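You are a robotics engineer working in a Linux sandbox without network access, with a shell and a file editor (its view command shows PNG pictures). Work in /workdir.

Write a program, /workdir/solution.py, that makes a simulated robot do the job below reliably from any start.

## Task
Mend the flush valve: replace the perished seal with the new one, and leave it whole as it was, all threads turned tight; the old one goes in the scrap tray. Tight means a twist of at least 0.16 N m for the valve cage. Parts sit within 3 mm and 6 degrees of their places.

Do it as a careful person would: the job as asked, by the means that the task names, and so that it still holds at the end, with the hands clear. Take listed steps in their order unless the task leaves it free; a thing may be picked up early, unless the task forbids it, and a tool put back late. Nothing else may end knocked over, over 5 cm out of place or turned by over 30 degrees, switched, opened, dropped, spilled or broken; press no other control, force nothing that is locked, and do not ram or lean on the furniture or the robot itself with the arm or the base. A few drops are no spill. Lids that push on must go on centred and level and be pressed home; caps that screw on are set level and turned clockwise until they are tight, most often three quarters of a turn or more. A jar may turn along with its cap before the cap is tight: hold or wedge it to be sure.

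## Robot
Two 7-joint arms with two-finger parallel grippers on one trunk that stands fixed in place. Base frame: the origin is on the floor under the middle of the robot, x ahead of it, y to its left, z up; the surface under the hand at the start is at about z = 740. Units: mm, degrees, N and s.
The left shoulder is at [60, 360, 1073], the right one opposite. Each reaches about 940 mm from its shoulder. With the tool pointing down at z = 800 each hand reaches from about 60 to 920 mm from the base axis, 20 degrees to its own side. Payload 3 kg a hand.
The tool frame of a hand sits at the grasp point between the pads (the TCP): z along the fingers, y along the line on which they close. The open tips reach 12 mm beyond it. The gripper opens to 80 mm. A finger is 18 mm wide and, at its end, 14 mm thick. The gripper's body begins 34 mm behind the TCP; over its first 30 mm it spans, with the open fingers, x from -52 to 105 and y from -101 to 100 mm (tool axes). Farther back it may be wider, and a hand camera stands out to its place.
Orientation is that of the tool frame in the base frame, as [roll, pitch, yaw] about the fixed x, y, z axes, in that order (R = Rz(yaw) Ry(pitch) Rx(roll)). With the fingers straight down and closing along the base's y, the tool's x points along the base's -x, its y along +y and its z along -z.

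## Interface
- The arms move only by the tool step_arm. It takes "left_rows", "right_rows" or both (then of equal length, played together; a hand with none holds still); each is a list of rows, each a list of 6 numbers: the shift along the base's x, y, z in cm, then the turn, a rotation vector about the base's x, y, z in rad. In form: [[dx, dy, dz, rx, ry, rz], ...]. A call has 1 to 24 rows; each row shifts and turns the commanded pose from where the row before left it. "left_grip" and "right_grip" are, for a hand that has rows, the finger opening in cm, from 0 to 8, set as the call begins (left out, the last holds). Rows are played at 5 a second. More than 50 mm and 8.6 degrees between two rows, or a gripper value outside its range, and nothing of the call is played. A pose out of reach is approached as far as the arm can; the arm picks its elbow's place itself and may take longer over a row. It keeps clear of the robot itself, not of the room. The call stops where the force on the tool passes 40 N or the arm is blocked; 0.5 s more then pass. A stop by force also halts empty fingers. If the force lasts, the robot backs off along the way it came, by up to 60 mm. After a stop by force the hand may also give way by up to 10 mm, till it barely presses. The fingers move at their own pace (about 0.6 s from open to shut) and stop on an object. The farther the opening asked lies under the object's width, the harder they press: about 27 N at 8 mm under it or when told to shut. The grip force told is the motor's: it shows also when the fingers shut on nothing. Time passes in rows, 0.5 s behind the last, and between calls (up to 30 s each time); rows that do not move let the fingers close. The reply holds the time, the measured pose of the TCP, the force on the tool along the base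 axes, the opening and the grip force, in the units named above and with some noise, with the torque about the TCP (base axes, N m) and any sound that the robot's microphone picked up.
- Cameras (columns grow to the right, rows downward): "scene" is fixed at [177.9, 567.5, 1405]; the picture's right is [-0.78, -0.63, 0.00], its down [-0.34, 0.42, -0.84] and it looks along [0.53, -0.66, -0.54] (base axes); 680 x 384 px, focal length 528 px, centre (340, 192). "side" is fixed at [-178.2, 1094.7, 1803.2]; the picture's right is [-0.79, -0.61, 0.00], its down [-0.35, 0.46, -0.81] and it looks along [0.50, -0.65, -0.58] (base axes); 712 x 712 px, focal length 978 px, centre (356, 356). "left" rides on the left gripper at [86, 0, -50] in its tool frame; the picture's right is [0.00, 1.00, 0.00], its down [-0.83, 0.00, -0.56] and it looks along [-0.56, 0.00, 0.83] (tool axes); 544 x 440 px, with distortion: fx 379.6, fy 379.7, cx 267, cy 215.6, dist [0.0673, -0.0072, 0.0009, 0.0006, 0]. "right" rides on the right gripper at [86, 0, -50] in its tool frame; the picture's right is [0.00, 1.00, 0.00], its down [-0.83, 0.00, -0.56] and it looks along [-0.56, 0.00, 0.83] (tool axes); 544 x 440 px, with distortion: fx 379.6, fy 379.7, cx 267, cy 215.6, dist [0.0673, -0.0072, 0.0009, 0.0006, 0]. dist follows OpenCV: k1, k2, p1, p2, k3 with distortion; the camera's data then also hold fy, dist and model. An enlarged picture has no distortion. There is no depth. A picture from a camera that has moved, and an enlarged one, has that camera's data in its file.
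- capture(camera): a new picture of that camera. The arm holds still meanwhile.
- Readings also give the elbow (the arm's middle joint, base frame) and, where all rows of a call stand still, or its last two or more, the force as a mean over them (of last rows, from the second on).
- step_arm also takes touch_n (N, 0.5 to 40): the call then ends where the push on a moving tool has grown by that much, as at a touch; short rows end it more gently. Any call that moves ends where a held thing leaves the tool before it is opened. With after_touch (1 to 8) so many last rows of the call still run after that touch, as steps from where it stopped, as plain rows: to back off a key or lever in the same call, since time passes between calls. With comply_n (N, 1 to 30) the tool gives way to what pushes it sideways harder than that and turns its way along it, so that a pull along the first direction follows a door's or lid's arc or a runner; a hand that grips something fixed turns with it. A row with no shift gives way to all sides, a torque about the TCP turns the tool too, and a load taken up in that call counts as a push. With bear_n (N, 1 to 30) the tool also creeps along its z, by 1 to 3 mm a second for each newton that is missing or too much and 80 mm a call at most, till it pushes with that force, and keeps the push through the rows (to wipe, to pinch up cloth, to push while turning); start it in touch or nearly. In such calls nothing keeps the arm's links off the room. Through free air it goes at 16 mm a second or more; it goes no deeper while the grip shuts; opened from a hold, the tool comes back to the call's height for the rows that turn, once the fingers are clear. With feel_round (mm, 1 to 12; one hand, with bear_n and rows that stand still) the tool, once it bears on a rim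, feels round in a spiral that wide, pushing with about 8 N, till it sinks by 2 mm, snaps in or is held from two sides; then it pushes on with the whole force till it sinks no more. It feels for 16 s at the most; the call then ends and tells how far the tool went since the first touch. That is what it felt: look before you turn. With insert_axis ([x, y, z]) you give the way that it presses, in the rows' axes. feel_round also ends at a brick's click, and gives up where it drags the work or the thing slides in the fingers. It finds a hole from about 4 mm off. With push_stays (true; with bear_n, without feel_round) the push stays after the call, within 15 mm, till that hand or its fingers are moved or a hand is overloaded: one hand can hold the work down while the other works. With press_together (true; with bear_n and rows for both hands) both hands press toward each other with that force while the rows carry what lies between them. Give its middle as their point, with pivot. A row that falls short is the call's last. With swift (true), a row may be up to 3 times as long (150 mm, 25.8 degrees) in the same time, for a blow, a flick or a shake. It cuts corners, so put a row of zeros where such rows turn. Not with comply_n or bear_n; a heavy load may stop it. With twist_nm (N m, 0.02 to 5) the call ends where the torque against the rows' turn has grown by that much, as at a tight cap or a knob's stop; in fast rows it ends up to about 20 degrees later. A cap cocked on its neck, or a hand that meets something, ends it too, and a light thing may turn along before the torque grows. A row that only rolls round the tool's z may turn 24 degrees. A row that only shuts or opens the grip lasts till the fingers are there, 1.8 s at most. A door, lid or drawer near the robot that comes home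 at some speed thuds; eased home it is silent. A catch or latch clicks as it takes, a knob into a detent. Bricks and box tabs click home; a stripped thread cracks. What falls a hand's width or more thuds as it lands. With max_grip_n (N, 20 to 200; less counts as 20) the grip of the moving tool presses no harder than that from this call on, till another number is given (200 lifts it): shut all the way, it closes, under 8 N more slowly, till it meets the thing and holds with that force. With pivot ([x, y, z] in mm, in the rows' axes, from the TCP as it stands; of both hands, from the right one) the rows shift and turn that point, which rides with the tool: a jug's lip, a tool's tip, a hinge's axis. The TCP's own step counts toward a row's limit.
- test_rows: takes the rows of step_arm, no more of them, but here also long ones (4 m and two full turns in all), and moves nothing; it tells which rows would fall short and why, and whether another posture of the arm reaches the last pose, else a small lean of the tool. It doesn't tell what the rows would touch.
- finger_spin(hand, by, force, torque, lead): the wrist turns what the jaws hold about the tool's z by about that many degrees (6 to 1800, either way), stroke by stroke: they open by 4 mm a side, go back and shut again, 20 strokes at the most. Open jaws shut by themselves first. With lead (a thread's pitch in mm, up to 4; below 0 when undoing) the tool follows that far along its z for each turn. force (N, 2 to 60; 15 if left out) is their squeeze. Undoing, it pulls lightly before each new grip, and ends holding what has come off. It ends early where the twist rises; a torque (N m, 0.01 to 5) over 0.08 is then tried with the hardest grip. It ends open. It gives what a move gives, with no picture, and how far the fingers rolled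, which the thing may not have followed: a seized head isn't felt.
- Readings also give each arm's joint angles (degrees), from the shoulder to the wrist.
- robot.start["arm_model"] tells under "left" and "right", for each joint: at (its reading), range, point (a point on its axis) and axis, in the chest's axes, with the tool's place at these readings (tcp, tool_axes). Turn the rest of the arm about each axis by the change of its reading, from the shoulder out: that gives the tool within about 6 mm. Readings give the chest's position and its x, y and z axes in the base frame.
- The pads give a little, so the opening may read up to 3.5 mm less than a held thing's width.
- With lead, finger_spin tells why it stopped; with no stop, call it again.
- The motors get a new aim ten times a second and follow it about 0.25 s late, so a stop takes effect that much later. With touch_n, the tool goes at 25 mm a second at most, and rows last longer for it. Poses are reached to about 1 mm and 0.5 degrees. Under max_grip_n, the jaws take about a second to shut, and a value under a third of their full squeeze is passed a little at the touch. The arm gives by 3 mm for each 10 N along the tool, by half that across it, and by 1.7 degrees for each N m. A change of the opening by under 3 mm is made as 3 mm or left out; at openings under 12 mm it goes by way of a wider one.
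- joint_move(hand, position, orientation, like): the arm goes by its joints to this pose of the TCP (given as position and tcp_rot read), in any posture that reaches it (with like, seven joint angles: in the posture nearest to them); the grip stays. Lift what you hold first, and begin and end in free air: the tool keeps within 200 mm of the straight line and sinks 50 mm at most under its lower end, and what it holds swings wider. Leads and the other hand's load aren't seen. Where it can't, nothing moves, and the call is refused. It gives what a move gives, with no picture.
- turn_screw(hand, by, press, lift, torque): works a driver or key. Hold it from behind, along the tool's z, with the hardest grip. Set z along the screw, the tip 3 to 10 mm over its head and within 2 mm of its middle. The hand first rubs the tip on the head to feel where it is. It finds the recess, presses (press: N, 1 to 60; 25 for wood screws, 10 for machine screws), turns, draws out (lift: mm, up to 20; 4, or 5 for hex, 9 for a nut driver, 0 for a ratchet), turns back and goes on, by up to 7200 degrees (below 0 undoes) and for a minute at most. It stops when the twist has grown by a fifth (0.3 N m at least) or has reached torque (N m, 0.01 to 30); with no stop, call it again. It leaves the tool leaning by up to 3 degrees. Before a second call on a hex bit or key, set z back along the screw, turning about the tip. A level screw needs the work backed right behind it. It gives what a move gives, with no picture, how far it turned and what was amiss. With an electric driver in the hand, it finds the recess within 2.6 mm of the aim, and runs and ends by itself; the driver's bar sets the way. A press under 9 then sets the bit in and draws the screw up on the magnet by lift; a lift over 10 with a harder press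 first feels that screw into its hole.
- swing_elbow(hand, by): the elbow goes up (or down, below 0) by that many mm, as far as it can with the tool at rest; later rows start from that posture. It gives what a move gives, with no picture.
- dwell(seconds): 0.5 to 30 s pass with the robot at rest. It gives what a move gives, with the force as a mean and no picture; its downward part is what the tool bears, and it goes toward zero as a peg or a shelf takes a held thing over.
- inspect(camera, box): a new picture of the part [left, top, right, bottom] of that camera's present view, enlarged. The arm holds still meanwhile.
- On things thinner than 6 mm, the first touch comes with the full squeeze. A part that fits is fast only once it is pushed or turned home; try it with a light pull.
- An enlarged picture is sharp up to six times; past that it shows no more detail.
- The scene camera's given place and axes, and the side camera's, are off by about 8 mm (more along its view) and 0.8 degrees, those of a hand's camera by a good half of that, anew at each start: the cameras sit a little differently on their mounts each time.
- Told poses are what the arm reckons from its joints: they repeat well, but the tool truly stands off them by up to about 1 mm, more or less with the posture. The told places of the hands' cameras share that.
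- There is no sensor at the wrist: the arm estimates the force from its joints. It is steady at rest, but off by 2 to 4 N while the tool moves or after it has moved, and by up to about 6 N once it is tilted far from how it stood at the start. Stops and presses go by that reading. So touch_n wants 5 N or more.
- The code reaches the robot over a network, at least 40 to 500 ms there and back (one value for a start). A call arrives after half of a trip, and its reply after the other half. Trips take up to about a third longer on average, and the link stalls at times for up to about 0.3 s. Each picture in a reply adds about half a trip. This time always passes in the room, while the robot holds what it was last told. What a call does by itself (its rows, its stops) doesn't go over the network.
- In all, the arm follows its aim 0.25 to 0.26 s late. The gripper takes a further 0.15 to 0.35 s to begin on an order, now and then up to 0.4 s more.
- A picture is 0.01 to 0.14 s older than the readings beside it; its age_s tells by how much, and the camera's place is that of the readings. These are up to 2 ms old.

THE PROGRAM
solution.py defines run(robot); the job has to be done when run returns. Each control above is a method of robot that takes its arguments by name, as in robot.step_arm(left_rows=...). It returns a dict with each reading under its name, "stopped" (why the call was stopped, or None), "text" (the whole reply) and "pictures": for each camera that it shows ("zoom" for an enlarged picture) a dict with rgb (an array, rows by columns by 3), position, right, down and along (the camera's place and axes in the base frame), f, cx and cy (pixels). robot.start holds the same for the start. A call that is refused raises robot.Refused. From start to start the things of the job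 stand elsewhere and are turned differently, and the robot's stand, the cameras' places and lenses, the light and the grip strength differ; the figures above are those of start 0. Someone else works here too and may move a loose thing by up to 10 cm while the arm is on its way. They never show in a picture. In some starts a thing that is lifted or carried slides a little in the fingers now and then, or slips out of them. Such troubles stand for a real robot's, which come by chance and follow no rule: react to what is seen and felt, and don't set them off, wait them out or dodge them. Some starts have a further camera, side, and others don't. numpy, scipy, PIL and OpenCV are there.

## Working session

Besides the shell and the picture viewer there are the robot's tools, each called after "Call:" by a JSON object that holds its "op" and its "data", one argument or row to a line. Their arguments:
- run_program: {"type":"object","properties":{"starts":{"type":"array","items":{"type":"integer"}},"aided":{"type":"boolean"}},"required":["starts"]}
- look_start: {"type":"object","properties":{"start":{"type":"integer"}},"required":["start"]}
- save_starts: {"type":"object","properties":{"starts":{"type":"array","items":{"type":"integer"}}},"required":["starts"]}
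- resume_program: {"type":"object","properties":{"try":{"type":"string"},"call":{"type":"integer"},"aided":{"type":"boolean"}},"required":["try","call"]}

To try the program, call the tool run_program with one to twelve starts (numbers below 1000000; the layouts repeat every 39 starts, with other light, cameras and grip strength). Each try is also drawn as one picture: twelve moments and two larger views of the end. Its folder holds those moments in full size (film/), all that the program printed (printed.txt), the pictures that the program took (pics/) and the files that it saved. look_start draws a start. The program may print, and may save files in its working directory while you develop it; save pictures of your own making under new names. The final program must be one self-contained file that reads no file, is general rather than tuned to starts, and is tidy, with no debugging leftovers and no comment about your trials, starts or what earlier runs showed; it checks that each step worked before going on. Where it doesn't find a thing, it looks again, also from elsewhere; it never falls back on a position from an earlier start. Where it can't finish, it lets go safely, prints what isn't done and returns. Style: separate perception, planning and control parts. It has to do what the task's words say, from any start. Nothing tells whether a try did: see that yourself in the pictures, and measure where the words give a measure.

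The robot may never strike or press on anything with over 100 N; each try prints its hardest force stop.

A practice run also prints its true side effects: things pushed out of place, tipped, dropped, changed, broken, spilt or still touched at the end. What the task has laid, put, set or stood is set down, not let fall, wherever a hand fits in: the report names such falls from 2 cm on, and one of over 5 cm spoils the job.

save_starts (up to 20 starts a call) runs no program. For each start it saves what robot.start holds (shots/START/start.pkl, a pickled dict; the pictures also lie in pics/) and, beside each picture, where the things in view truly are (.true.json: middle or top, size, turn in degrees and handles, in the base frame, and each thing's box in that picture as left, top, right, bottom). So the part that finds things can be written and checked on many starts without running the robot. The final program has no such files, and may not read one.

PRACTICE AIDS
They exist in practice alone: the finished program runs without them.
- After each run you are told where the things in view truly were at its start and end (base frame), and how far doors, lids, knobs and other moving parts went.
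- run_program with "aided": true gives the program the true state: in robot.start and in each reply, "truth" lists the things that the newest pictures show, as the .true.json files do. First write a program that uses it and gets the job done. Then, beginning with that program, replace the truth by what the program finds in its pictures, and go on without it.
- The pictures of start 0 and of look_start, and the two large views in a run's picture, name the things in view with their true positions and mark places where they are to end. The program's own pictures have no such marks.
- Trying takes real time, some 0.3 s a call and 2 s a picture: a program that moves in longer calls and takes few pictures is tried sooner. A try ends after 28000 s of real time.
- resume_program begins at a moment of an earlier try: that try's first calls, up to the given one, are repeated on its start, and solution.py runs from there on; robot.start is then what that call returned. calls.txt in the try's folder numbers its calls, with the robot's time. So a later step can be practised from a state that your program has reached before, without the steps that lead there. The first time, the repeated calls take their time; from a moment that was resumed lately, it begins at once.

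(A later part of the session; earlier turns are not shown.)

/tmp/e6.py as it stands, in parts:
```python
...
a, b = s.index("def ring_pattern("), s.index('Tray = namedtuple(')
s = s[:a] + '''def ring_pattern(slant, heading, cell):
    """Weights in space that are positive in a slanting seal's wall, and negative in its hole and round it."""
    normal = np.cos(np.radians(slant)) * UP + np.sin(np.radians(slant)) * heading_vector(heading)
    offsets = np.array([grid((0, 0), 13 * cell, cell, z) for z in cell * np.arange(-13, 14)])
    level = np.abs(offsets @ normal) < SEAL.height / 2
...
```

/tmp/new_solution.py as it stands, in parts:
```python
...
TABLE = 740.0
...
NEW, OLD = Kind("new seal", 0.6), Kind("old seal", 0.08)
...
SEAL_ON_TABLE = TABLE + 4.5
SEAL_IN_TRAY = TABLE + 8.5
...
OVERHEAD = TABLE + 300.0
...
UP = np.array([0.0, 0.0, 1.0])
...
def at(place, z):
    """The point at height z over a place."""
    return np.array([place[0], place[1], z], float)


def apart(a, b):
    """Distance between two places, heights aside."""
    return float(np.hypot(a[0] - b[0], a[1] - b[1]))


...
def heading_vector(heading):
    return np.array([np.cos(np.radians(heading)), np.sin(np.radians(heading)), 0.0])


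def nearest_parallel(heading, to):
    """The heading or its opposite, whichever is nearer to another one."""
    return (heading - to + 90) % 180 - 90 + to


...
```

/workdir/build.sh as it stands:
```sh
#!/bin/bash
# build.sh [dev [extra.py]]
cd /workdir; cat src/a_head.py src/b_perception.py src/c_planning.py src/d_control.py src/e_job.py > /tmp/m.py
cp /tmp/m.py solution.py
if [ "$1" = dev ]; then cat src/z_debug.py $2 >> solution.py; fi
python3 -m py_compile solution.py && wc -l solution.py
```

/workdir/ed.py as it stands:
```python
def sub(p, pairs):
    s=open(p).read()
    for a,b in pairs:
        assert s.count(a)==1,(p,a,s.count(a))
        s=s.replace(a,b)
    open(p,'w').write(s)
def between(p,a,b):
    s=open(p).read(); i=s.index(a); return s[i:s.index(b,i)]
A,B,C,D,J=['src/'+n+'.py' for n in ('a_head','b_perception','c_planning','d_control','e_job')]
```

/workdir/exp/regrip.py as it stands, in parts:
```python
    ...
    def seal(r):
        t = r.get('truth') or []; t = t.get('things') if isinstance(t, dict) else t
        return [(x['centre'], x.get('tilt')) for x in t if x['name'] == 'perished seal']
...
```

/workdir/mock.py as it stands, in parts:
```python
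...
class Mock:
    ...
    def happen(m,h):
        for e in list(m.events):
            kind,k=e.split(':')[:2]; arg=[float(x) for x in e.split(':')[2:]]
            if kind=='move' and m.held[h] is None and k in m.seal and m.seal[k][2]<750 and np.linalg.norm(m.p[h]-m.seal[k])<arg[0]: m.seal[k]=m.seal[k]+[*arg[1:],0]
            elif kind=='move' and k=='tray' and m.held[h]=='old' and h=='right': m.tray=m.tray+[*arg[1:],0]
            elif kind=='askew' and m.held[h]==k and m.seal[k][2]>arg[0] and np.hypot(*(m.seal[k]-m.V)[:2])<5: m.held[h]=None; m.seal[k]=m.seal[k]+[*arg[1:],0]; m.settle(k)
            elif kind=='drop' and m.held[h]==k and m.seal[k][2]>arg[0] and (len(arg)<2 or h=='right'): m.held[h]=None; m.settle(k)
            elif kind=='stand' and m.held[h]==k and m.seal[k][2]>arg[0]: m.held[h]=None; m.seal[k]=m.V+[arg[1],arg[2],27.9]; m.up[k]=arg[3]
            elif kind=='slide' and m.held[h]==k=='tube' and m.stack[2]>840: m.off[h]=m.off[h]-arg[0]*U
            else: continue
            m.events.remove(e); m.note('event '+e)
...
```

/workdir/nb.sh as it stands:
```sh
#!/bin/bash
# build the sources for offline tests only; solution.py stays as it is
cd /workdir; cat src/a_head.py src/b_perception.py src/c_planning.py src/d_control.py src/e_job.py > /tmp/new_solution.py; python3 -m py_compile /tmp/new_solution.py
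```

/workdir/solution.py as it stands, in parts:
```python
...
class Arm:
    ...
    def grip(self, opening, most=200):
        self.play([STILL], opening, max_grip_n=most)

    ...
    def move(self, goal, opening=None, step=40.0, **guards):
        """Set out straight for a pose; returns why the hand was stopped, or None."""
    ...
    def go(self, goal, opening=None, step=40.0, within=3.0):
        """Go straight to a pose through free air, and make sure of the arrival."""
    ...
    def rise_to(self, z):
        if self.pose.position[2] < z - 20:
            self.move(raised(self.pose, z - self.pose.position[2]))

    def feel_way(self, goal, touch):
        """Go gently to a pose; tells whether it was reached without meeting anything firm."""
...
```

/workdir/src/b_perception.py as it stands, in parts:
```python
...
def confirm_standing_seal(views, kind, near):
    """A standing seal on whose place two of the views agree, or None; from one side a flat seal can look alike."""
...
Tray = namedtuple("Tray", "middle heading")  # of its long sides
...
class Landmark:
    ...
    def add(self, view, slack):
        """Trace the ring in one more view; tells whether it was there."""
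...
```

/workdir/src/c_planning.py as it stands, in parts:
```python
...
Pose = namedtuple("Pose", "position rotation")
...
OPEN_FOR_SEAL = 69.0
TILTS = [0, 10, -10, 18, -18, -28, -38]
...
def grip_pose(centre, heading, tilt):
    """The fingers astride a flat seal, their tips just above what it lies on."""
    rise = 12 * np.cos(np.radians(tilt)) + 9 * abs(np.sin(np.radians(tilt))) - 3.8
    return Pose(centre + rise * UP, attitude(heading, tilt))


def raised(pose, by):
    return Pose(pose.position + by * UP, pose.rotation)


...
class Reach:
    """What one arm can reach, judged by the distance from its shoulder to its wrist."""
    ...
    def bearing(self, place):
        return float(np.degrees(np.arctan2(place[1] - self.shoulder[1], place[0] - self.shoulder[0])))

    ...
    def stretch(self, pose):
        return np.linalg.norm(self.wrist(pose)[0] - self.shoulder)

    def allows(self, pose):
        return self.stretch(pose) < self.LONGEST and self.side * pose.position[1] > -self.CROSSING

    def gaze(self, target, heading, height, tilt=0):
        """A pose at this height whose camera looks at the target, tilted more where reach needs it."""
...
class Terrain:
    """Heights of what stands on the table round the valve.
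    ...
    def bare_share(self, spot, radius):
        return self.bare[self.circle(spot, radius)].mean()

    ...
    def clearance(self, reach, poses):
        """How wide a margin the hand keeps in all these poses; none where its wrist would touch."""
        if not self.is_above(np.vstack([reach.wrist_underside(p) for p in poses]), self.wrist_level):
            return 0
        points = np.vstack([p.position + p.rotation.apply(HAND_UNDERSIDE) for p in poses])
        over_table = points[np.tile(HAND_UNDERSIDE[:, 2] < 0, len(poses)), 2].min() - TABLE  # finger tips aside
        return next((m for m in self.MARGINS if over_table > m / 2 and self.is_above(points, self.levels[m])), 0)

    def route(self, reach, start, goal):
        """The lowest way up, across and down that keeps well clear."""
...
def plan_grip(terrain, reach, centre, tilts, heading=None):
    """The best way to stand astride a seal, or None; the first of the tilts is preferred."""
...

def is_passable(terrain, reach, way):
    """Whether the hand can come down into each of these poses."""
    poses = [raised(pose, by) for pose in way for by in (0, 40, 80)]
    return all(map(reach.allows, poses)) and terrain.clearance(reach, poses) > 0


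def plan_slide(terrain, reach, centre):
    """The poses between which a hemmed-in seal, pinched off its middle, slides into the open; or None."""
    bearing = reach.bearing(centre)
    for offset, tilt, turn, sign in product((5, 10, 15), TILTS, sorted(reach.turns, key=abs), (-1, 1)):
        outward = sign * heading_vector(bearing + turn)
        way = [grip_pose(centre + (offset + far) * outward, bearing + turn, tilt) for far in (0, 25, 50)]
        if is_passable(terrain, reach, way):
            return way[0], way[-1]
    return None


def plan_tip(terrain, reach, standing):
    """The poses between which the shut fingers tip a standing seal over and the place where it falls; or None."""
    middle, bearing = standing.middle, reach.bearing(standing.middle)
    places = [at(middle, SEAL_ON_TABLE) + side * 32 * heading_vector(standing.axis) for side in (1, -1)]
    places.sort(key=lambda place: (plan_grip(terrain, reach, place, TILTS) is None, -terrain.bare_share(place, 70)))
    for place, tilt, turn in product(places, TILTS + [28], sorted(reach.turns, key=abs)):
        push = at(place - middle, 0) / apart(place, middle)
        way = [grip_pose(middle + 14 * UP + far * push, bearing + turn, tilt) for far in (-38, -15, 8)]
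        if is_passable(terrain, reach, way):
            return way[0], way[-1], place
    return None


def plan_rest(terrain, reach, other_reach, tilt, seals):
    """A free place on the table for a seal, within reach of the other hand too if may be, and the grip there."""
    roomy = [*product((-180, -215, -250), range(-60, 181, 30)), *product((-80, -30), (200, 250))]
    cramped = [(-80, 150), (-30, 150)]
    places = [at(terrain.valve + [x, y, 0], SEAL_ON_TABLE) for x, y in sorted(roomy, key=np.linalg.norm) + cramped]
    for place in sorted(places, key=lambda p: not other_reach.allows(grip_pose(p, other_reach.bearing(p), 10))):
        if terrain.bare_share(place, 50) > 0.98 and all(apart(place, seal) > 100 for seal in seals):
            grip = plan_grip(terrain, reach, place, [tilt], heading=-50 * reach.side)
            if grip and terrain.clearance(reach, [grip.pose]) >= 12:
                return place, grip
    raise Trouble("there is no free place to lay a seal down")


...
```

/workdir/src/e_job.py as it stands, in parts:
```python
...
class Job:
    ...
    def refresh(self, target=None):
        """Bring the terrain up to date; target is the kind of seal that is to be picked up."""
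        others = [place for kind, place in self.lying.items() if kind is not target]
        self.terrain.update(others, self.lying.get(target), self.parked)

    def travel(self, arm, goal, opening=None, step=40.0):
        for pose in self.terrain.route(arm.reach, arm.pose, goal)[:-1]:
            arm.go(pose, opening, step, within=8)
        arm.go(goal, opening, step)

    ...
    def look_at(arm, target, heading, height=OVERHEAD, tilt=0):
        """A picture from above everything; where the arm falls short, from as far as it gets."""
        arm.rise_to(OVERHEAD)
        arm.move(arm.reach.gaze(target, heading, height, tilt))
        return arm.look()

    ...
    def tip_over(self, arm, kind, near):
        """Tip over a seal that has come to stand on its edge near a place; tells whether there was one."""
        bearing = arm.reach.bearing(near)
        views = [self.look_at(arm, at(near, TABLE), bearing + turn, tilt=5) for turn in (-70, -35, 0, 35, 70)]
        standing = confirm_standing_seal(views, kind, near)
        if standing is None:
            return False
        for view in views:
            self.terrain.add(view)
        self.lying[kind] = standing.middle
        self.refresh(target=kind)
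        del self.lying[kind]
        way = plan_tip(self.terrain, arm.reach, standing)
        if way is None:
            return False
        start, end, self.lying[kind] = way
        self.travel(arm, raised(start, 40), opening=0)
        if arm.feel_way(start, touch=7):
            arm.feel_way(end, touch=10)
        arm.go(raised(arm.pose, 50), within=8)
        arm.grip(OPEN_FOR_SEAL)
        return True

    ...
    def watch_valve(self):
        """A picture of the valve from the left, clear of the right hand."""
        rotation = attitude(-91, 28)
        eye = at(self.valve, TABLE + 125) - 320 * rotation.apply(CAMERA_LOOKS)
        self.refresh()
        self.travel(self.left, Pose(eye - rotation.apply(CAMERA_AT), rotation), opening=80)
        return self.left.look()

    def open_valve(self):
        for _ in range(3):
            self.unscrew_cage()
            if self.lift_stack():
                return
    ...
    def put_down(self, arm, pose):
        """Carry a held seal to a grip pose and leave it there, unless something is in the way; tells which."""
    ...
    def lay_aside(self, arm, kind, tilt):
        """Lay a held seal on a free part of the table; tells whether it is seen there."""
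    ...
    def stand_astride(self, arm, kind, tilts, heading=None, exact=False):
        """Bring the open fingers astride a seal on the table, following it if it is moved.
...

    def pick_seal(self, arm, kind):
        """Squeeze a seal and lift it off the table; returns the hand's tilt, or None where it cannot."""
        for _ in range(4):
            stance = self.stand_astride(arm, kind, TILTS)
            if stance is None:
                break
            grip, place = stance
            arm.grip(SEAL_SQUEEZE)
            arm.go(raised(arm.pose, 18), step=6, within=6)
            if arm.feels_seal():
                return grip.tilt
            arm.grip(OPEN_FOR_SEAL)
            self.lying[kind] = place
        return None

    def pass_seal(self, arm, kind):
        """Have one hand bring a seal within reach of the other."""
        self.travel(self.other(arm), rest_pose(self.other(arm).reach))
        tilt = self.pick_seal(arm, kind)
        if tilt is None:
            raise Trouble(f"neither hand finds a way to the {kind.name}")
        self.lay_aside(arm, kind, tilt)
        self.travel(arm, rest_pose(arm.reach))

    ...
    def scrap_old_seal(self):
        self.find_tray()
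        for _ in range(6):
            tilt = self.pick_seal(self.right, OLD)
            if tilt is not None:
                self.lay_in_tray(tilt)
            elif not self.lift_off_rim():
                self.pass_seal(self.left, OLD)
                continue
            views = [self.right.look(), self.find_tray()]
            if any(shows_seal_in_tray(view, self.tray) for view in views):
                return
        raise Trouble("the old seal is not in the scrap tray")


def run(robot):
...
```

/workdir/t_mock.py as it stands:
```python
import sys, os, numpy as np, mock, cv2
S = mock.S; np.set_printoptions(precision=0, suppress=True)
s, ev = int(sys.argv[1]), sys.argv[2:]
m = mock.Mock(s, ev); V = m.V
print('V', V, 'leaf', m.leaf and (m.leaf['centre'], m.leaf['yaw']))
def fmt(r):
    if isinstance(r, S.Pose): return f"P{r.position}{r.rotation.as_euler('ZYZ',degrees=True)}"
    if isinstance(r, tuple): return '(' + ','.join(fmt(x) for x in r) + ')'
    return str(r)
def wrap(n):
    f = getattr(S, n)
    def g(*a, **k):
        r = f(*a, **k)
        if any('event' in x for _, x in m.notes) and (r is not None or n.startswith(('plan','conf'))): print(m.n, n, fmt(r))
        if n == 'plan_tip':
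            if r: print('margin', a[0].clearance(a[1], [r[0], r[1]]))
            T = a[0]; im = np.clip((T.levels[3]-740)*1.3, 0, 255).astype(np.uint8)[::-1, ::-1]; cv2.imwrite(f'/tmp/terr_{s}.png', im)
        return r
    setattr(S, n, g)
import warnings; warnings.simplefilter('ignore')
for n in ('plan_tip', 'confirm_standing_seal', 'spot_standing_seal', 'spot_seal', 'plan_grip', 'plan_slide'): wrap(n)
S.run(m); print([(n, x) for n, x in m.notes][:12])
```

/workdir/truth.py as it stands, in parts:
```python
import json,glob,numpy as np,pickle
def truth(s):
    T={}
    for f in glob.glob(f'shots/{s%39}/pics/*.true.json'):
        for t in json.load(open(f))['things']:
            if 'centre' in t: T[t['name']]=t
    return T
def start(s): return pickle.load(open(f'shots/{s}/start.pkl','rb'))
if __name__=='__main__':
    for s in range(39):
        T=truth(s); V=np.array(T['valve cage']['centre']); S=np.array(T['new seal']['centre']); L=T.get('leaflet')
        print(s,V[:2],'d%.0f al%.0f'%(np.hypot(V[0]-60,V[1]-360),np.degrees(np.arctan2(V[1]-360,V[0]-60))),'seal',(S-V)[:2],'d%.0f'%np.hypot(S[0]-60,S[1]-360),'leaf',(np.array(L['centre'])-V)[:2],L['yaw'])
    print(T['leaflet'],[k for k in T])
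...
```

View /tmp/a.png

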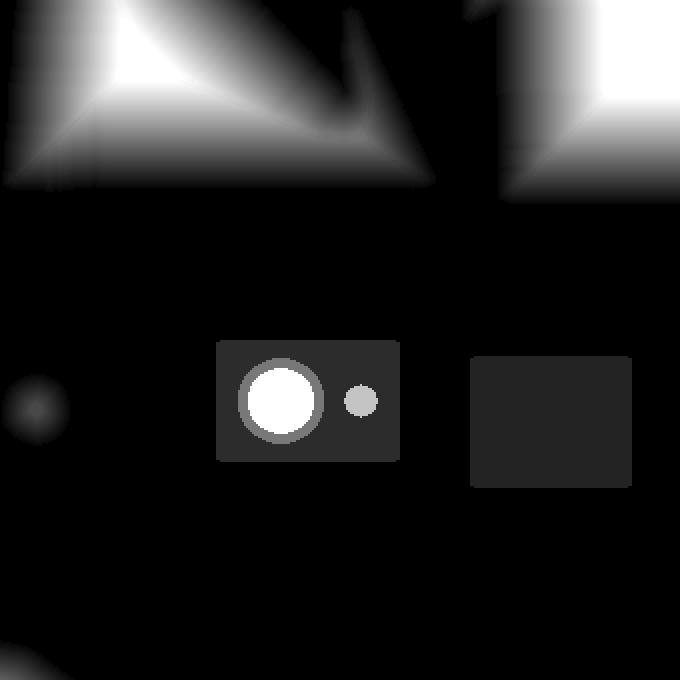

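```bash
cd /workdir && python3 - <<'EOF'
from ed import *
sub(C, [('''def is_passable(terrain, reach, way):
    """Whether the hand can come down into each of these poses."""
    poses = [raised(pose, by) for pose in way for by in (0, 40, 80)]
    return all(map(reach.allows, poses)) and terrain.clearance(reach, poses) > 0
''','''def margin_along(terrain, reach, way):
    """The margin that the hand keeps as it comes down into any of these poses; none where one is out of reach."""
    poses = [raised(pose, by) for pose in way for by in (0, 40, 80)]
    return terrain.clearance(reach, poses) if all(map(reach.allows, poses)) else 0
'''),
('''        if is_passable(terrain, reach, way):
            return way[0], way[-1]
    return None
''','''        if margin_along(terrain, reach, way):
            return way[0], way[-1]
    return None
'''),
('''    for place, tilt, turn in product(places, TILTS + [28], sorted(reach.turns, key=abs)):
        push = at(place - middle, 0) / apart(place, middle)
        way = [grip_pose(middle + 14 * UP + far * push, bearing + turn, tilt) for far in (-38, -15, 8)]
        if is_passable(terrain, reach, way):
            return way[0], way[-1], place
''','''    for place in places:
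        push = at(place - middle, 0) / apart(place, middle)
        ways = ([grip_pose(middle + 14 * UP + far * push, bearing + turn, tilt) for far in (-38, -15, 8)]
                for tilt, turn in product(TILTS + [28], sorted(reach.turns, key=abs)))
        way = max(ways, key=lambda way: margin_along(terrain, reach, way))
        if margin_along(terrain, reach, way):
            return way[0], way[-1], place
''')])
sub(J, [('''        for view in views:
            self.terrain.add(view)
        self.lying[kind] = standing.middle
''','''        for view in views[1:-1]:  # the outer ones see in under things that lean
            self.terrain.add(view)
        self.lying[kind] = standing.middle
''')])
EOF
./nb.sh; export OMP_NUM_THREADS=1
time (python3 mock.py 3 8 stand:old:815:150:-100:160; python3 mock.py 3 30 stand:old:815:-130:40:20; python3 mock.py 5 22 stand:new:800:120:130:45; python3 mock.py 1 11 stand:old:815:100:-20:10;  python3 mock.py 2 14 stand:old:815:-100:-150:120; python3 mock.py 4 9 stand:new:800:-20:110:90); grep -n "slide\|move:" ../workdir/*.txt 2>/dev/null | head
```

```text
3 OK 246c 402s [76, 87, 120]  event stand:old:815:150:-100:160@87; right HITS box[ 200. -560.    0.]@216; old TIPPED by right@218
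8 FAIL 249c 399s [76, 87] Stopped: neither hand finds a way to the old seal.
Not done: lay the old seal in the scrap tray. event stand:old:815:150:-100:160@87; HANDS NEAR@198; right out of reach@198; left out of reach@232
3 OK 239c 387s [76, 87, 167]  event stand:old:815:-130:40:20@87; old TIPPED by right@208; right HITS cyl[-100.   51.    4.]@209
30 OK 282c 442s [76, 87, 45]  event stand:old:815:-130:40:20@87; HANDS NEAR@238; HANDS MEET@238; right out of reach@238; old TIPPED by right@256
5 OK 299c 463s [93, 86, 47]  event stand:new:800:120:130:45@111; left out of reach@147; new TIPPED by left@166
22 OK 276c 433s [129, 87, 47]  event stand:new:800:120:130:45@111; new TIPPED by left@165
1 FAIL 273c 421s [76, 87] Stopped: neither hand finds a way to the old seal.
Not done: lay the old seal in the scrap tray. event stand:old:815:100:-20:10@87; HANDS NEAR@201; right out of reach@201
11 FAIL 282c 429s [76, 87] Stopped: neither hand finds a way to the old seal.
Not done: lay the old seal in the scrap tray. event stand:old:815:100:-20:10@87; HANDS NEAR@201; right out of reach@201
2 OK 239c 391s [76, 87, 47]  event stand:old:815:-100:-150:120@87; old TIPPED by right@213
14 OK 239c 392s [76, 87, 47]  event stand:old:815:-100:-150:120@87; old TIPPED by right@213
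4 OK 276c 432s [129, 87, 47]  event stand:new:800:-20:110:90@111; new TIPPED by left@165
9 OK 276c 431s [129, 87, 47]  event stand:new:800:-20:110:90@111; new TIPPED by left@165
real	3m46.808s
user	6m38.144s
sys	0m17.509s
```

```bash
cd /workdir && python3 - <<'EOF'
from ed import *
sub(C, [('''        way = max(ways, key=lambda way: margin_along(terrain, reach, way))
        if margin_along(terrain, reach, way):
            return way[0], way[-1], place
''','''        ways = [way for way in ways if margin_along(terrain, reach, way)]
        if ways:  # what is clear even at the table's level keeps off things with upright sides
            way = max(ways, key=lambda way: margin_along(terrain, reach, [raised(pose, -36) for pose in way]))
            return way[0], way[-1], place
''')])
old = between(J, "        bearing = arm.reach.bearing(near)\n", "        self.lying[kind] = standing.middle")
sub(J, [(old, '''        target, bearing, views = at(near, TABLE), arm.reach.bearing(near), []
        for turn in (-70, -35, 0, 35, 70):
            if arm.reach.allows(arm.reach.gaze(target, bearing + turn, OVERHEAD, 5)):
                views.append(self.look_at(arm, target, bearing + turn, OVERHEAD, 5))
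                if abs(turn) < 50:  # from farther round, the camera sees in under things that lean
                    self.terrain.add(views[-1])
        standing = confirm_standing_seal(views, kind, near)
        if standing is None:
            return False
''')])
EOF
./nb.sh; export OMP_NUM_THREADS=1
(python3 t_mock.py 1 stand:old:815:100:-20:10 > /tmp/o1 2>&1 &  python3 t_mock.py 11 stand:old:815:100:-20:10 > /tmp/o2 2>&1; wait); for f in /tmp/o1 /tmp/o2; do cut -c1-200 $f | sed -n '1p;7,50p'; echo; done;  python3 mock.py 3 8 stand:old:815:150:-100:160; python3 mock.py 3 30 stand:old:815:-130:40:20
```

```text
V [660. 130. 740.] leaf ([np.float64(950.0), np.float64(190.0), 873], -90)
126 plan_grip (P[660. 130. 809.][-56. 180.   0.],0)
189 plan_grip None
195 spot_seal [782. 123. 744.]
195 plan_grip None
201 spot_seal [782. 123. 744.]
201 plan_grip None
210 spot_standing_seal ([761. 111. 768.],15)
210 spot_seal [775. 111. 744.]
210 spot_seal [774. 119. 744.]
210 confirm_standing_seal None
210 plan_slide None
220 plan_grip None
235 spot_seal [813. 128. 744.]
235 plan_grip None
250 spot_seal [813. 128. 744.]
250 plan_grip None
265 spot_standing_seal ([762. 113. 768.],15)
265 spot_standing_seal ([759. 110. 768.],15)
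265 spot_standing_seal ([759. 110. 768.],15)
265 spot_seal [773. 114. 744.]
265 confirm_standing_seal ([760. 111. 768.],15.0)
265 plan_grip None
265 plan_grip None
265 plan_tip None
Stopped: neither hand finds a way to the old seal.
Not done: lay the old seal in the scrap tray.
[(87, 'event stand:old:815:100:-20:10')]

V [660.  80. 740.] leaf ([np.float64(950.0), np.float64(140.0), 873], -90)
126 plan_grip (P[660.  80. 809.][-55. 180.   0.],0)
189 plan_grip None
195 spot_seal [780.  71. 744.]
195 plan_grip None
201 spot_seal [780.  71. 744.]
201 plan_grip None
210 spot_standing_seal ([759.  59. 768.],15)
210 spot_standing_seal ([759.  59. 768.],15)
210 spot_seal [774.  67. 744.]
210 confirm_standing_seal ([759.  59. 768.],15.0)
210 plan_grip None
210 plan_grip None
210 plan_tip None
232 spot_seal [810.  74. 744.]
232 plan_grip None
235 spot_seal [628. -36. 744.]
235 plan_grip None
238 spot_seal [779.  71. 744.]
238 plan_grip None
253 spot_standing_seal ([761.  62. 768.],15)
253 spot_standing_seal ([761.  59. 768.],0)
253 spot_standing_seal ([761.  62. 768.],15)
253 spot_seal [774.  50. 744.]
253 spot_seal [776.  63. 744.]
253 confirm_standing_seal ([761.  61. 768.],7.5)
253 plan_grip None
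253 plan_grip None
253 plan_tip None
Stopped: neither hand finds a way to the old seal.
Not done: lay the old seal in the scrap tray.
[(87, 'event stand:old:815:100:-20:10')]

3 OK 244c 400s [76, 87, 120]  event stand:old:815:150:-100:160@87; right HITS leaflet@217; old TIPPED by right@218
8 FAIL 237c 384s [76, 87] Stopped: neither hand finds a way to the old seal.
Not done: lay the old seal in the scrap tray. event stand:old:815:150:-100:160@87
3 OK 239c 387s [76, 87, 167]  event stand:old:815:-130:40:20@87; old TIPPED by right@208; right HITS cyl[-100.   51.    4.]@209
30 OK 279c 437s [76, 87, 46]  event stand:old:815:-130:40:20@87; old TIPPED by right@253
```

```bash
cd /workdir && python3 - <<'EOF'
from ed import *
old = between(C, 'def plan_tip(', 'def plan_rest(')
sub(C, [(old, '''def plan_tip(terrain, reach, standing):
    """The poses between which the shut fingers tip a standing seal over and the place where it falls; or None.

    Best is a push that leaves it easy to grip, and that would keep clear even at the table's level.
    """
    middle, bearing = standing.middle, reach.bearing(standing.middle)
    best, most = None, 0
    for push in (heading_vector(standing.axis), -heading_vector(standing.axis)):
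        place = at(middle, SEAL_ON_TABLE) + 32 * push
        ease = 30 * (plan_grip(terrain, reach, place, TILTS) is not None) + 5 * terrain.bare_share(place, 70)
        for tilt, turn in product(TILTS + [28], sorted(reach.turns, key=abs)):
            way = [grip_pose(middle + 14 * UP + far * push, bearing + turn, tilt) for far in (-38, -15, 8)]
            margin = margin_along(terrain, reach, way)
            worth = margin and ease + margin + margin_along(terrain, reach, [raised(pose, -36) for pose in way])
            if worth > most:
                best, most = (way[0], way[-1], place), worth
    return best


''')])
EOF
./nb.sh; export OMP_NUM_THREADS=1
python3 t_mock.py 3 stand:old:815:150:-100:160 2>&1 | cut -c1-200 | tail -12 &
python3 t_mock.py 7 stand:old:815:150:-100:160 > /tmp/o2 2>&1; wait; tail -12 /tmp/o2 | cut -c1-200; python3 mock.py 5 22 stand:new:800:120:130:45;  python3 mock.py 2 14 stand:old:815:-100:-150:120
```

```text
216 spot_seal [770. -85. 744.]
216 spot_seal [777. -75. 744.]
216 confirm_standing_seal ([760. -71. 768.],157.5)
216 plan_grip (P[731. -59. 755.][149. 162. 180.],-18)
216 plan_grip (P[790. -83. 753.][ 21. 180.   0.],0)
216 plan_tip (P[725. -57. 791.][147. 170.   0.],P[768. -74. 791.][147. 170.   0.],[790. -83. 744.])
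margin 16
221 plan_grip (P[790. -83. 753.][ 21. 180.   0.],0)
224 spot_seal [788. -81. 744.]
242 spot_seal [ 589. -239.  748.]
The valve is mended.
[(87, 'event stand:old:815:150:-100:160'), (216, 'right HITS box[ 200. -560.    0.]'), (218, 'old TIPPED by right'), (218, 'right HITS leaflet'), (221, 'right HITS box[ 200. -560.    0.]')]
222 plan_grip None
225 spot_seal [ 931. -165.  744.]
225 plan_grip None
234 spot_standing_seal ([ 910. -171.  768.],150)
234 spot_standing_seal ([ 910. -171.  768.],165)
234 spot_seal [ 930. -186.  744.]
234 spot_seal [ 930. -171.  744.]
234 confirm_standing_seal None
234 plan_slide None
Stopped: neither hand finds a way to the old seal.
Not done: lay the old seal in the scrap tray.
[(87, 'event stand:old:815:150:-100:160'), (216, 'left out of reach'), (222, 'HANDS NEAR'), (222, 'left out of reach'), (225, 'HANDS NEAR')]
5 OK 292c 454s [93, 86, 47]  event stand:new:800:120:130:45@111; new TIPPED by left@159
22 OK 276c 433s [129, 87, 47]  event stand:new:800:120:130:45@111; new TIPPED by left@165
2 OK 241c 394s [76, 87, 47]  event stand:old:815:-100:-150:120@87; old TIPPED by right@213
14 OK 239c 398s [76, 87, 47]  event stand:old:815:-100:-150:120@87; old TIPPED by right@213
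```

```bash
cd /workdir && md5sum solution.py && python3 - <<'EOF'
from ed import *
sub(C, [('''            if worth > most:
                best, most = (way[0], way[-1], place), worth
''','''            if margin and worth > most:
                best, most = (way[0], way[-1], place), worth
'''),
('''            worth = margin and ease + margin + margin_along(terrain, reach, [raised(pose, -36) for pose in way])
''','''            worth = ease + margin + margin_along(terrain, reach, [raised(pose, -36) for pose in way]) - abs(turn) / 6
'''),
('''    best, most = None, 0
    for push''','''    best, most = None, -np.inf
    for push'''),
('product(TILTS + [28], sorted(reach.turns, key=abs)):\n            way = [grip_pose(middle','product(TILTS + [28], reach.turns):\n            way = [grip_pose(middle')])
sub(J, [('''        self.travel(arm, raised(start, 40), opening=0)
        if arm.feel_way(start, touch=7):
            arm.feel_way(end, touch=10)
        arm.go(raised(arm.pose, 50), within=8)
        arm.grip(OPEN_FOR_SEAL)
''','''        arm.move(Pose(at(start.position, OVERHEAD), start.rotation), opening=0)
        arm.go(raised(start, 80))
        if arm.feel_way(start, touch=7):
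            arm.feel_way(end, touch=10)
        arm.rise_to(OVERHEAD)
        arm.grip(OPEN_FOR_SEAL)
''')])
EOF
./nb.sh; export OMP_NUM_THREADS=1
python3 mock.py 3 0 stand:old:815:150:-100:160; python3 mock.py 5 22 stand:new:800:120:130:45; python3 mock.py 3 30 stand:old:815:-130:40:20; sed -n '/def tip_over/,/# Finding the things/p' src/e_job.py; sed -n '/^def plan_tip/,/^def plan_rest/p' src/c_planning.py
```

```text
62bcf437b72468de56748d4d67881107  solution.py
3 OK 245c 404s [76, 87, 120]  event stand:old:815:150:-100:160@87; right HITS box[ 200. -560.    0.]@218; old TIPPED by right@219
0 FAIL 237c 384s [76, 87] Stopped: neither hand finds a way to the old seal.
Not done: lay the old seal in the scrap tray. event stand:old:815:150:-100:160@87
5 OK 293c 459s [93, 86, 47]  event stand:new:800:120:130:45@111; new TIPPED by left@160
22 OK 277c 439s [129, 87, 47]  event stand:new:800:120:130:45@111; new TIPPED by left@166
3 OK 239c 387s [76, 87, 167]  event stand:old:815:-130:40:20@87; old TIPPED by right@208; right HITS cyl[-100.   51.    4.]@209
30 FAIL 277c 440s [76, 87, 164] Stopped: the right arm falls 207 mm short of a pose.
Not done: lay the old seal in the scrap tray. event stand:old:815:-130:40:20@87; old TIPPED by right@253; right out of reach@266; right HITS cyl[  0.   0. 186.]@272; right HITS cyl[  0.   0. 123.]@272
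    def tip_over(self, arm, kind, near):
        """Tip over a seal that has come to stand on its edge near a place; tells whether there was one."""
        target, bearing, views = at(near, TABLE), arm.reach.bearing(near), []
        for turn in (-70, -35, 0, 35, 70):
            if arm.reach.allows(arm.reach.gaze(target, bearing + turn, OVERHEAD, 5)):
                views.append(self.look_at(arm, target, bearing + turn, OVERHEAD, 5))
                if abs(turn) < 50:  # from farther round, the camera sees in under things that lean
                    self.terrain.add(views[-1])
        standing = confirm_standing_seal(views, kind, near)
        if standing is None:
            return False
        self.lying[kind] = standing.middle
        self.refresh(target=kind)
        del self.lying[kind]
        way = plan_tip(self.terrain, arm.reach, standing)
        if way is None:
            return False
        start, end, self.lying[kind] = way
        arm.move(Pose(at(start.position, OVERHEAD), start.rotation), opening=0)
        arm.go(raised(start, 80))
        if arm.feel_way(start, touch=7):
            arm.feel_way(end, touch=10)
        arm.rise_to(OVERHEAD)
        arm.grip(OPEN_FOR_SEAL)
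        return True

    # Finding the things
def plan_tip(terrain, reach, standing):
    """The poses between which the shut fingers tip a standing seal over and the place where it falls; or None.

    Best is a push that leaves it easy to grip, and that would keep clear even at the table's level.
    """
    middle, bearing = standing.middle, reach.bearing(standing.middle)
    best, most = None, -np.inf
    for push in (heading_vector(standing.axis), -heading_vector(standing.axis)):
        place = at(middle, SEAL_ON_TABLE) + 32 * push
        ease = 30 * (plan_grip(terrain, reach, place, TILTS) is not None) + 5 * terrain.bare_share(place, 70)
        for tilt, turn in product(TILTS + [28], reach.turns):
            way = [grip_pose(middle + 14 * UP + far * push, bearing + turn, tilt) for far in (-38, -15, 8)]
            margin = margin_along(terrain, reach, way)
            worth = ease + margin + margin_along(terrain, reach, [raised(pose, -36) for pose in way]) - abs(turn) / 6
            if margin and worth > most:
                best, most = (way[0], way[-1], place), worth
    return best


def plan_rest(terrain, reach, other_reach, tilt, seals):
```

```bash
cd /workdir && export OMP_NUM_THREADS=1; python3 - <<'EOF'
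from ed import sub
sub('t_mock.py', [("print('margin', a[0].clearance(a[1], [r[0], r[1]]))", "print('margin', a[0].clearance(a[1], [r[0], r[1]]), S.margin_along(a[0], a[1], [S.raised(p, -36) for p in r[:2]]))"),
("S.run(m);", "route = S.Terrain.route\ndef r2(T, reach, a, b):\n    r = route(T, reach, a, b)\n    if any('TIPPED' in x for _, x in m.notes): print(m.n, 'route', fmt(a), [(fmt(p), round(reach.stretch(p))) for p in r])\n    return r\nS.Terrain.route = r2\nS.run(m);")])
EOF
python3 t_mock.py 3 stand:old:815:150:-100:160 > /tmp/o1 2>&1 &
python3 t_mock.py 30 stand:old:815:-130:40:20 > /tmp/o2 2>&1; wait; tail -12 /tmp/o1 | cut -c1-300; echo; head -1 /tmp/o2; tail -16 /tmp/o2 | cut -c1-330
```

```text
216 confirm_standing_seal ([760. -71. 768.],157.5)
216 plan_grip (P[731. -59. 755.][149. 162. 180.],-18)
216 plan_grip (P[790. -83. 753.][ 21. 180.   0.],0)
216 plan_tip (P[795. -86. 792.][ 42. 162.  -0.],P[753. -68. 792.][ 42. 162.  -0.],[731. -59. 744.])
margin 12 0
222 plan_grip (P[731. -59. 755.][149. 162. 180.],-18)
222 route P[ 753.  -68. 1040.][ 42. 162.  -0.] [('P[731. -59. 835.][149. 162. 180.]', 688)]
225 spot_seal [728. -58. 744.]
230 route P[728. -58. 773.][ 149.  162. -180.] [('P[728. -58. 870.][ 149.  162. -180.]', 686), ('P[ 589. -239.  870.][ 180.  162. -180.]', 522), ('P[ 589. -239.  789.][ 180.  162. -180.]', 525)]
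243 spot_seal [ 589. -239.  748.]
The valve is mended.
[(87, 'event stand:old:815:150:-100:160'), (218, 'right HITS box[ 200. -560.    0.]'), (219, 'old TIPPED by right')]

V [810. 130. 740.] leaf ([np.float64(1100.0), np.float64(190.0), 873], -90)
250 spot_standing_seal ([681. 169. 768.],30)
250 spot_standing_seal ([681. 172. 768.],30)
250 spot_seal [699. 171. 744.]
250 spot_seal [694. 182. 744.]
250 confirm_standing_seal ([681. 169. 768.],22.5)
250 plan_grip (P[711. 181. 756.][  20.  152. -180.],-28)
250 plan_grip (P[651. 157. 754.][ 41. 170.   0.],10)
250 plan_tip (P[646. 154. 792.][ 35. 162.  -0.],P[688. 172. 792.][ 35. 162.  -0.],[711. 181. 744.])
margin 16 16
256 plan_grip (P[711. 181. 756.][  20.  152. -180.],-28)
256 route P[ 688.  172. 1040.][ 35. 162.   0.] [('P[711. 181. 870.][  20.  152. -180.]', 679), ('P[711. 181. 836.][  20.  152. -180.]', 683)]
260 spot_seal [711. 181. 744.]
265 route P[711. 181. 774.][  20.  152. -180.] [('P[711. 181. 915.][  20.  152. -180.]', 677), ('P[ 788. -138.  915.][180. 152. 180.]', 779), ('P[ 788. -138.  790.][180. 152. 180.]', 778)]
Stopped: the right arm falls 207 mm short of a pose.
Not done: lay the old seal in the scrap tray.
[(87, 'event stand:old:815:-130:40:20'), (253, 'old TIPPED by right'), (266, 'right out of reach'), (272, 'right HITS cyl[  0.   0. 186.]'), (272, 'right HITS cyl[  0.   0. 123.]'), (272, 'right HITS cyl[  0.   0. 186.]'), (272, 'right HITS cyl[  0.   0. 123.]'), (272, 'right HITS cyl[  0.   0. 186.]'), (272, 'right HITS cyl[  0
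```

```bash
cd /workdir && export OMP_NUM_THREADS=1; python3 - <<'EOF'
from ed import *
old = between(C, 'def plan_tip(', 'def plan_rest(')
sub(C, [(old, '''def plan_tip(terrain, reach, standing):
    """The poses between which the shut fingers tip a standing seal over and the place where it falls; or None.

    Best is a push that leaves it easy to grip, and that would keep clear even at the table's level.
    """
    middle, bearing, choices = standing.middle, reach.bearing(standing.middle), []
    for push in (heading_vector(standing.axis), -heading_vector(standing.axis)):
        place = at(middle, SEAL_ON_TABLE) + 32 * push
        easy, room = plan_grip(terrain, reach, place, TILTS) is not None, terrain.bare_share(place, 70)
        for tilt, turn in product(TILTS + [28], reach.turns):
            way = [grip_pose(middle + 14 * UP + far * push, bearing + turn, tilt) for far in (-38, -15, 8)]
            margin, low = (margin_along(terrain, reach, [raised(pose, by) for pose in way]) for by in (0, -36))
            if margin:
                choices.append(((easy, low > 0, margin + low + 5 * room - abs(turn) / 6), (way[0], way[-1], place)))
    return max(choices, key=lambda choice: choice[0])[1] if choices else None


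def pose_in_tray(reach, tray, tilt):
    """The pose that lays a seal, held at a tilt, in the middle of the tray; None where it is out of reach."""
    heading = nearest_parallel(tray.heading + 90, reach.bearing(tray.middle))
    pose = grip_pose(at(tray.middle, SEAL_IN_TRAY), heading, tilt)
    return pose if reach.allows(pose) else None


''')])
sub(J, [('''            self.refresh()
            heading = nearest_parallel(self.tray.heading + 90, arm.reach.bearing(self.tray.middle))
            if self.put_down(arm, grip_pose(at(self.tray.middle, SEAL_IN_TRAY), heading, tilt)):
                return
''','''            self.refresh()
            pose = pose_in_tray(arm.reach, self.tray, tilt)
            if pose is None:
                self.lay_aside(arm, OLD, tilt)  # to take it anew, at another tilt
                return
            if self.put_down(arm, pose):
                return
'''),
('''            tilt = self.pick_seal(self.right, OLD)
''','''            tilts = sorted(TILTS, key=lambda tilt: pose_in_tray(self.right.reach, self.tray, tilt) is None)
            tilt = self.pick_seal(self.right, OLD, tilts)
'''),
('def pick_seal(self, arm, kind):','def pick_seal(self, arm, kind, tilts):'),
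('stance = self.stand_astride(arm, kind, TILTS)','stance = self.stand_astride(arm, kind, tilts)'),
('tilt = self.pick_seal(arm, kind)\n','tilt = self.pick_seal(arm, kind, TILTS)\n')])
EOF
./nb.sh; python3 mock.py 3 16 stand:old:815:150:-100:160; python3 mock.py 3 30 stand:old:815:-130:40:20; python3 mock.py 30 17 move:tray:0:90:0; python3 - <<'EOF'
import sys; sys.path.insert(0,'/tmp'); import numpy as np, new_solution as S
from truth import truth, start
out=[]
for s in range(39):
    st=start(s); R=S.Reach(np.add(st['chest position'],st['arm_model']['right']['point'][0])); V=np.r_[truth(s)['stop ring']['centre'][:2],740.]
    t=S.Tray(V+[-25,-270,0],90); h=S.nearest_parallel(180,R.bearing(t.middle))
    out.append([round(R.stretch(S.grip_pose(S.at(t.middle,S.SEAL_IN_TRAY),h,k))) for k in (0,10,-10,-18)])
print(np.max(out,0), np.sort(np.array(out)[:,0])[-8:])
EOF
```

```text
3 OK 245c 404s [76, 87, 120]  event stand:old:815:150:-100:160@87; right HITS box[ 200. -560.    0.]@218; old TIPPED by right@219
16 OK 237c 399s [76, 87, 120]  event stand:old:815:150:-100:160@87; right HITS box[ 200. -560.    0.]@209; old TIPPED by right@210
3 OK 239c 387s [76, 87, 167]  event stand:old:815:-130:40:20@87; old TIPPED by right@208; right HITS cyl[-100.   51.    4.]@209
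30 OK 301c 469s [76, 87, 47]  event stand:old:815:-130:40:20@87; old TIPPED by right@253
30 FAIL 316c 486s [129, 87, 87] Stopped: the old seal is not in the scrap tray.
Not done: lay the old seal in the scrap tray. event move:tray:0:90:0@188
17 OK 229c 385s [129, 85, 47]  event move:tray:0:90:0@187
[679 649 712 741] [607 608 618 618 618 618 678 679]
numpy/_core/fromnumeric.py:3860: RuntimeWarning: Mean of empty slice.
  return _methods._mean(a, axis=axis, dtype=dtype,
numpy/_core/_methods.py:144: RuntimeWarning: invalid value encountered in divide
  ret = ret.dtype.type(ret / rcount)
```

```bash
cd /workdir && export OMP_NUM_THREADS=1; cp final_063.py.bak /tmp/old_solution.py; (SOL=/tmp/old_solution.py python3 mock.py 30 move:tray:0:90:0 2>&1 | tail -3) & python3 -W error::RuntimeWarning mock.py 30 move:tray:0:90:0 2>&1 | grep -B1 -A1 'File "/tmp/new\|FAIL\|OK' | tail -20; wait; cp /tmp/new_solution.py solution.py; cat src/z_debug.py exp/stand.py >> solution.py; python3 -m py_compile solution.py
```

```text
30 FAIL 225c 381s [129, 87, 216] Stopped: the right arm falls 54 mm short of a pose.
Not done: lay the old seal in the scrap tray. event move:tray:0:90:0@188; right out of reach@216
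30 FAIL 316c 486s [129, 87, 87] Stopped: the old seal is not in the scrap tray.
Not done: lay the old seal in the scrap tray. event move:tray:0:90:0@188
```

Call:
{"op": "resume_program", "data": {
  "try": "063_start757",
  "call": 219,
  "aided": true
}}

```text
start 757: the program ran to its end; ended at 581 s after 84 calls; force stops 0; side effects: none; picture: runs/066_start757/film.png
truly, at the start (base frame, mm): new seal middle [585.0, 258.0, 744.0], turned -88.0 degrees; lift tube middle [660.0, 30.0, 856.0], turned -90.0 degrees; stop ring middle [660.0, 30.0, 874.0], turned -90.0 degrees; flush button middle [660.0, 30.0, 916.0], turned -90.0 degrees; valve cage middle [660.0, 30.0, 819.0], turned -90.0 degrees; perished seal middle [660.0, 30.0, 800.0], turned -90.0 degrees; scrap tray top [635.0, -240.0, 744.0], turned -90.0 degrees; scrap tray middle [635.0, -240.0, 752.0], turned -90.0 degrees
truly, at the end (base frame, mm): new seal middle [660.0, 30.0, 800.0], turned -97.0 degrees; lift tube middle [660.0, 30.0, 856.0], turned -90.0 degrees; stop ring middle [660.0, 30.0, 874.0], turned -89.0 degrees; flush button middle [660.0, 30.0, 916.0], turned -89.0 degrees; valve cage middle [660.0, 30.0, 819.0], turned -84.0 degrees; perished seal middle [641.0, -247.0, 748.0], turned 29.0 degrees; scrap tray top [635.0, -240.0, 744.0], turned -90.0 degrees; scrap tray middle [635.0, -240.0, 752.0], turned -90.0 degrees
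truly, parts that move: tool box lid turns from 0 (shut) to 105 (open) degrees: -0 at the start, -0 to -0 on the way, -0 at the end
scrapped
```

```bash
cd /workdir && cp final_063.py.bak solution.py; export OMP_NUM_THREADS=1; sed -n '/confirm_standing/,/stand_astride:/p' runs/066_start757/log.txt | cut -c1-180; (python3 -W error::RuntimeWarning mock.py 3 30 stand:old:815:-130:40:20; python3 -W error::RuntimeWarning mock.py 3 16 stand:old:815:150:-100:160; python3 -W error::RuntimeWarning mock.py 17 move:tray:0:90:0 ) 2>&1 | grep -A1 'File "/tmp/new\|File "/workdir/mock\|FAIL\|OK' | cut -c1-170 | tail -30
```

```text
   -> confirm_standing_seal: ([800.67 -70.67 767.9 ],157.50)
   -> plan_grip: None
   -> plan_grip: G[830.23 -82.91 754.89]h60t18
   -> plan_tip: (P[765.56 -56.12 792.92],P[808.06 -73.73 792.92],[830.23 -82.91 744.5 ])
[50] 529.4 step r n6 g0.0 p=[765.1,-56.3,1040.2] h=96.5 tl=27.5 F=[1.7,1.6,1.2] Mz=0.15 w=0.0/26.1 q=[18,40,0,67,29,70,-89]  
[51] 531.3 step r n5 p=[765.0,-55.9,871.8] h=96.3 tl=28.2 F=[0.8,1.4,1.6] Mz=0.1 w=0.0/26.6 q=[18,51,1,74,34,54,-98]  
[52] 536.0 step r n20 p=[765.8,-56.0,795.0] h=96.3 tl=27.8 F=[1.5,2.5,1.9] Mz=0.17 w=0.0/26.6 q=[17,59,2,70,34,50,-100]  
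[53] 539.2 step r n12 p=[807.9,-73.5,791.5] h=96.3 tl=28.4 F=[1.0,0.6,1.1] Mz=0.19 w=0.0/26.8 q=[15,70,2,51,31,59,-97]  perseal[840,-83,744]y83t0
[54] 541.4 step r n7 p=[808.1,-74.0,1040.2] h=96.2 tl=28.4 F=[0.7,1.6,0.7] Mz=0.15 w=0.0/26.8 q=[15,53,0,46,29,79,-87]  
[55] 542.9 step r n1 g69.0 p=[807.6,-74.2,1040.9] h=96.3 tl=28.3 F=[-0.4,1.1,0.8] Mz=0.01 w=69.2/0.1 q=[15,53,0,46,29,78,-87]  
   -> tip_over: True
   -> plan_grip: G[830.23 -82.91 754.89]h60t18
[56] 545.8 step r n6 g69.0 p=[830.1,-83.8,834.4] h=60.0 tl=17.8 F=[0.7,1.4,0.5] Mz=0.04 w=69.2/0.2 q=[25,62,-11,60,29,48,-57]  
[58] 547.0 capt r n0 p=[830.0,-83.8,834.2] h=60.0 tl=17.8 F=[0.7,1.4,0.4] Mz=0.04 w=69.2/0.1  
   -> spot_seal: [838.5  -93.85 744.5 ]
   -> plan_grip: G[838.5  -93.85 754.89]h54t18
[59] 548.7 step r n1 g69.0 p=[839.2,-93.6,835.4] h=53.6 tl=18.1 F=[-0.3,1.1,-0.9] Mz=-0.02 w=69.2/0.1 q=[25,63,-13,59,30,46,-52]  
[61] 549.9 capt r n0 p=[839.2,-93.8,835.5] h=53.7 tl=18.1 F=[-0.5,1.1,-0.7] Mz=-0.01 w=69.2/0.2  
   -> spot_seal: [837.07 -92.85 744.5 ]
[62] 552.0 step r n4 p=[837.1,-92.4,784.4] h=53.7 tl=18.1 F=[0.2,1.7,0.8] Mz=0.07 w=69.2/0.0 q=[24,69,-11,56,30,43,-52]  
[63] 554.5 step r n8 p=[837.3,-93.9,755.2] h=54.2 tl=17.9 F=[0.8,0.2,1.8] Mz=0.1 w=69.4/0.5 q=[23,73,-10,53,29,43,-52]  
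   -> stand_astride: (G[838.5  -93.85 754.89]h54t18,[837.07 -92.85 744.5 ])
multiprocessing.pool.RemoteTraceback: 
--
  File "/workdir/mock.py", line 174, in one
    with contextlib.redirect_stdout(o): S.run(m)
--
  File "/tmp/new_solution.py", line 1694, in run
    job.do()
--
  File "/tmp/new_solution.py", line 1113, in do
    self.scrap_old_seal()
--
  File "/tmp/new_solution.py", line 1679, in scrap_old_seal
    tilt = self.pick_seal(self.right, OLD, tilts)
  File "/tmp/new_solution.py", line 1522, in pick_seal
    stance = self.stand_astride(arm, kind, tilts)
  File "/tmp/new_solution.py", line 1481, in stand_astride
    if kind not in self.lying and not self.search(arm, kind, last_seen, turns[0]):
--
  File "/tmp/new_solution.py", line 1150, in search
    self.terrain.add(view)
--
  File "/tmp/new_solution.py", line 626, in add
    mask = view.bare_table()
  File "/tmp/new_solution.py", line 172, in bare_table
    mask = greenish & (green > np.median(green[greenish]) - 0.7) & ~self.glare
--
  File "/workdir/mock.py", line 184, in <module>
    for r in P.imap(one,[(s,ev) for s in ss]): print(r,flush=True)
--
17 OK 229c 385s [129, 85, 47]  event move:tray:0:90:0@187
```

```bash
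cd /workdir && export OMP_NUM_THREADS=1; python3 - <<'EOF'
from ed import sub
sub('mock.py', [("            elif kind=='slide' and", "            elif kind=='put' and m.held[h]==k and m.seal[k][2]>arg[0]: m.held[h]=None; m.seal[k]=m.V+[arg[1],arg[2],4.5]\n            elif kind=='slide' and")])
EOF
for e in put:old:815:-88:-40 put:old:815:0:92 put:new:800:-88:10; do echo $e; python3 mock.py 3 22 $e; echo old version; SOL=/tmp/old_solution.py python3 mock.py 3 22 $e; done 2>&1 | cut -c1-260
```

```text
put:old:815:-88:-40
3 OK 212c 361s [76, 87, 122]  event put:old:815:-88:-40@87
22 OK 212c 362s [76, 87, 122]  event put:old:815:-88:-40@87
old version
3 OK 212c 361s [76, 87, 122]  event put:old:815:-88:-40@87
22 OK 212c 362s [76, 87, 122]  event put:old:815:-88:-40@87
put:old:815:0:92
3 OK 245c 409s [76, 87, 217]  event put:old:815:0:92@87
22 OK 261c 424s [85, 87, 47]  event put:old:815:0:92@87
old version
3 OK 230c 393s [76, 87, 217]  event put:old:815:0:92@87
22 OK 249c 412s [85, 87, 47]  event put:old:815:0:92@87
put:new:800:-88:10
3 OK 241c 390s [129, 85, 47]  event put:new:800:-88:10@111
22 OK 241c 391s [129, 87, 47]  event put:new:800:-88:10@111
old version
3 OK 241c 390s [129, 85, 47]  event put:new:800:-88:10@111
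22 OK 241c 391s [129, 87, 47]  event put:new:800:-88:10@111
```

```bash
cd /workdir && export OMP_NUM_THREADS=1; timeout 570 python3 mock.py > /tmp/all.txt 2>&1; grep -c ' OK ' /tmp/all.txt; grep -v 'OK [0-9]*c [0-9]*s \[[0-9, ]*\]  *$' /tmp/all.txt | cut -c1-220
```

```text
39
```

```bash
cd /workdir && ./build.sh && cmp solution.py /tmp/new_solution.py && md5sum solution.py && awk 'length>120' solution.py | wc -l; python3 -m pyflakes solution.py 2>&1 | head; grep -n -i "debug\|truth\|open(" solution.py; cp solution.py final_067.py.bak; rm -rf src_067; cp -r src src_067; diff final_063.py.bak solution.py | grep -c '^[<>]'; ls runs | grep -c 'start\(78[0-9]\|79[0-9]\|8[0-9][0-9]\)$'
```

```text
1700 solution.py
64f32edf059a7f82cec2b3f36d82e54a  solution.py
0
python3.13: No module named pyflakes
134
0
```

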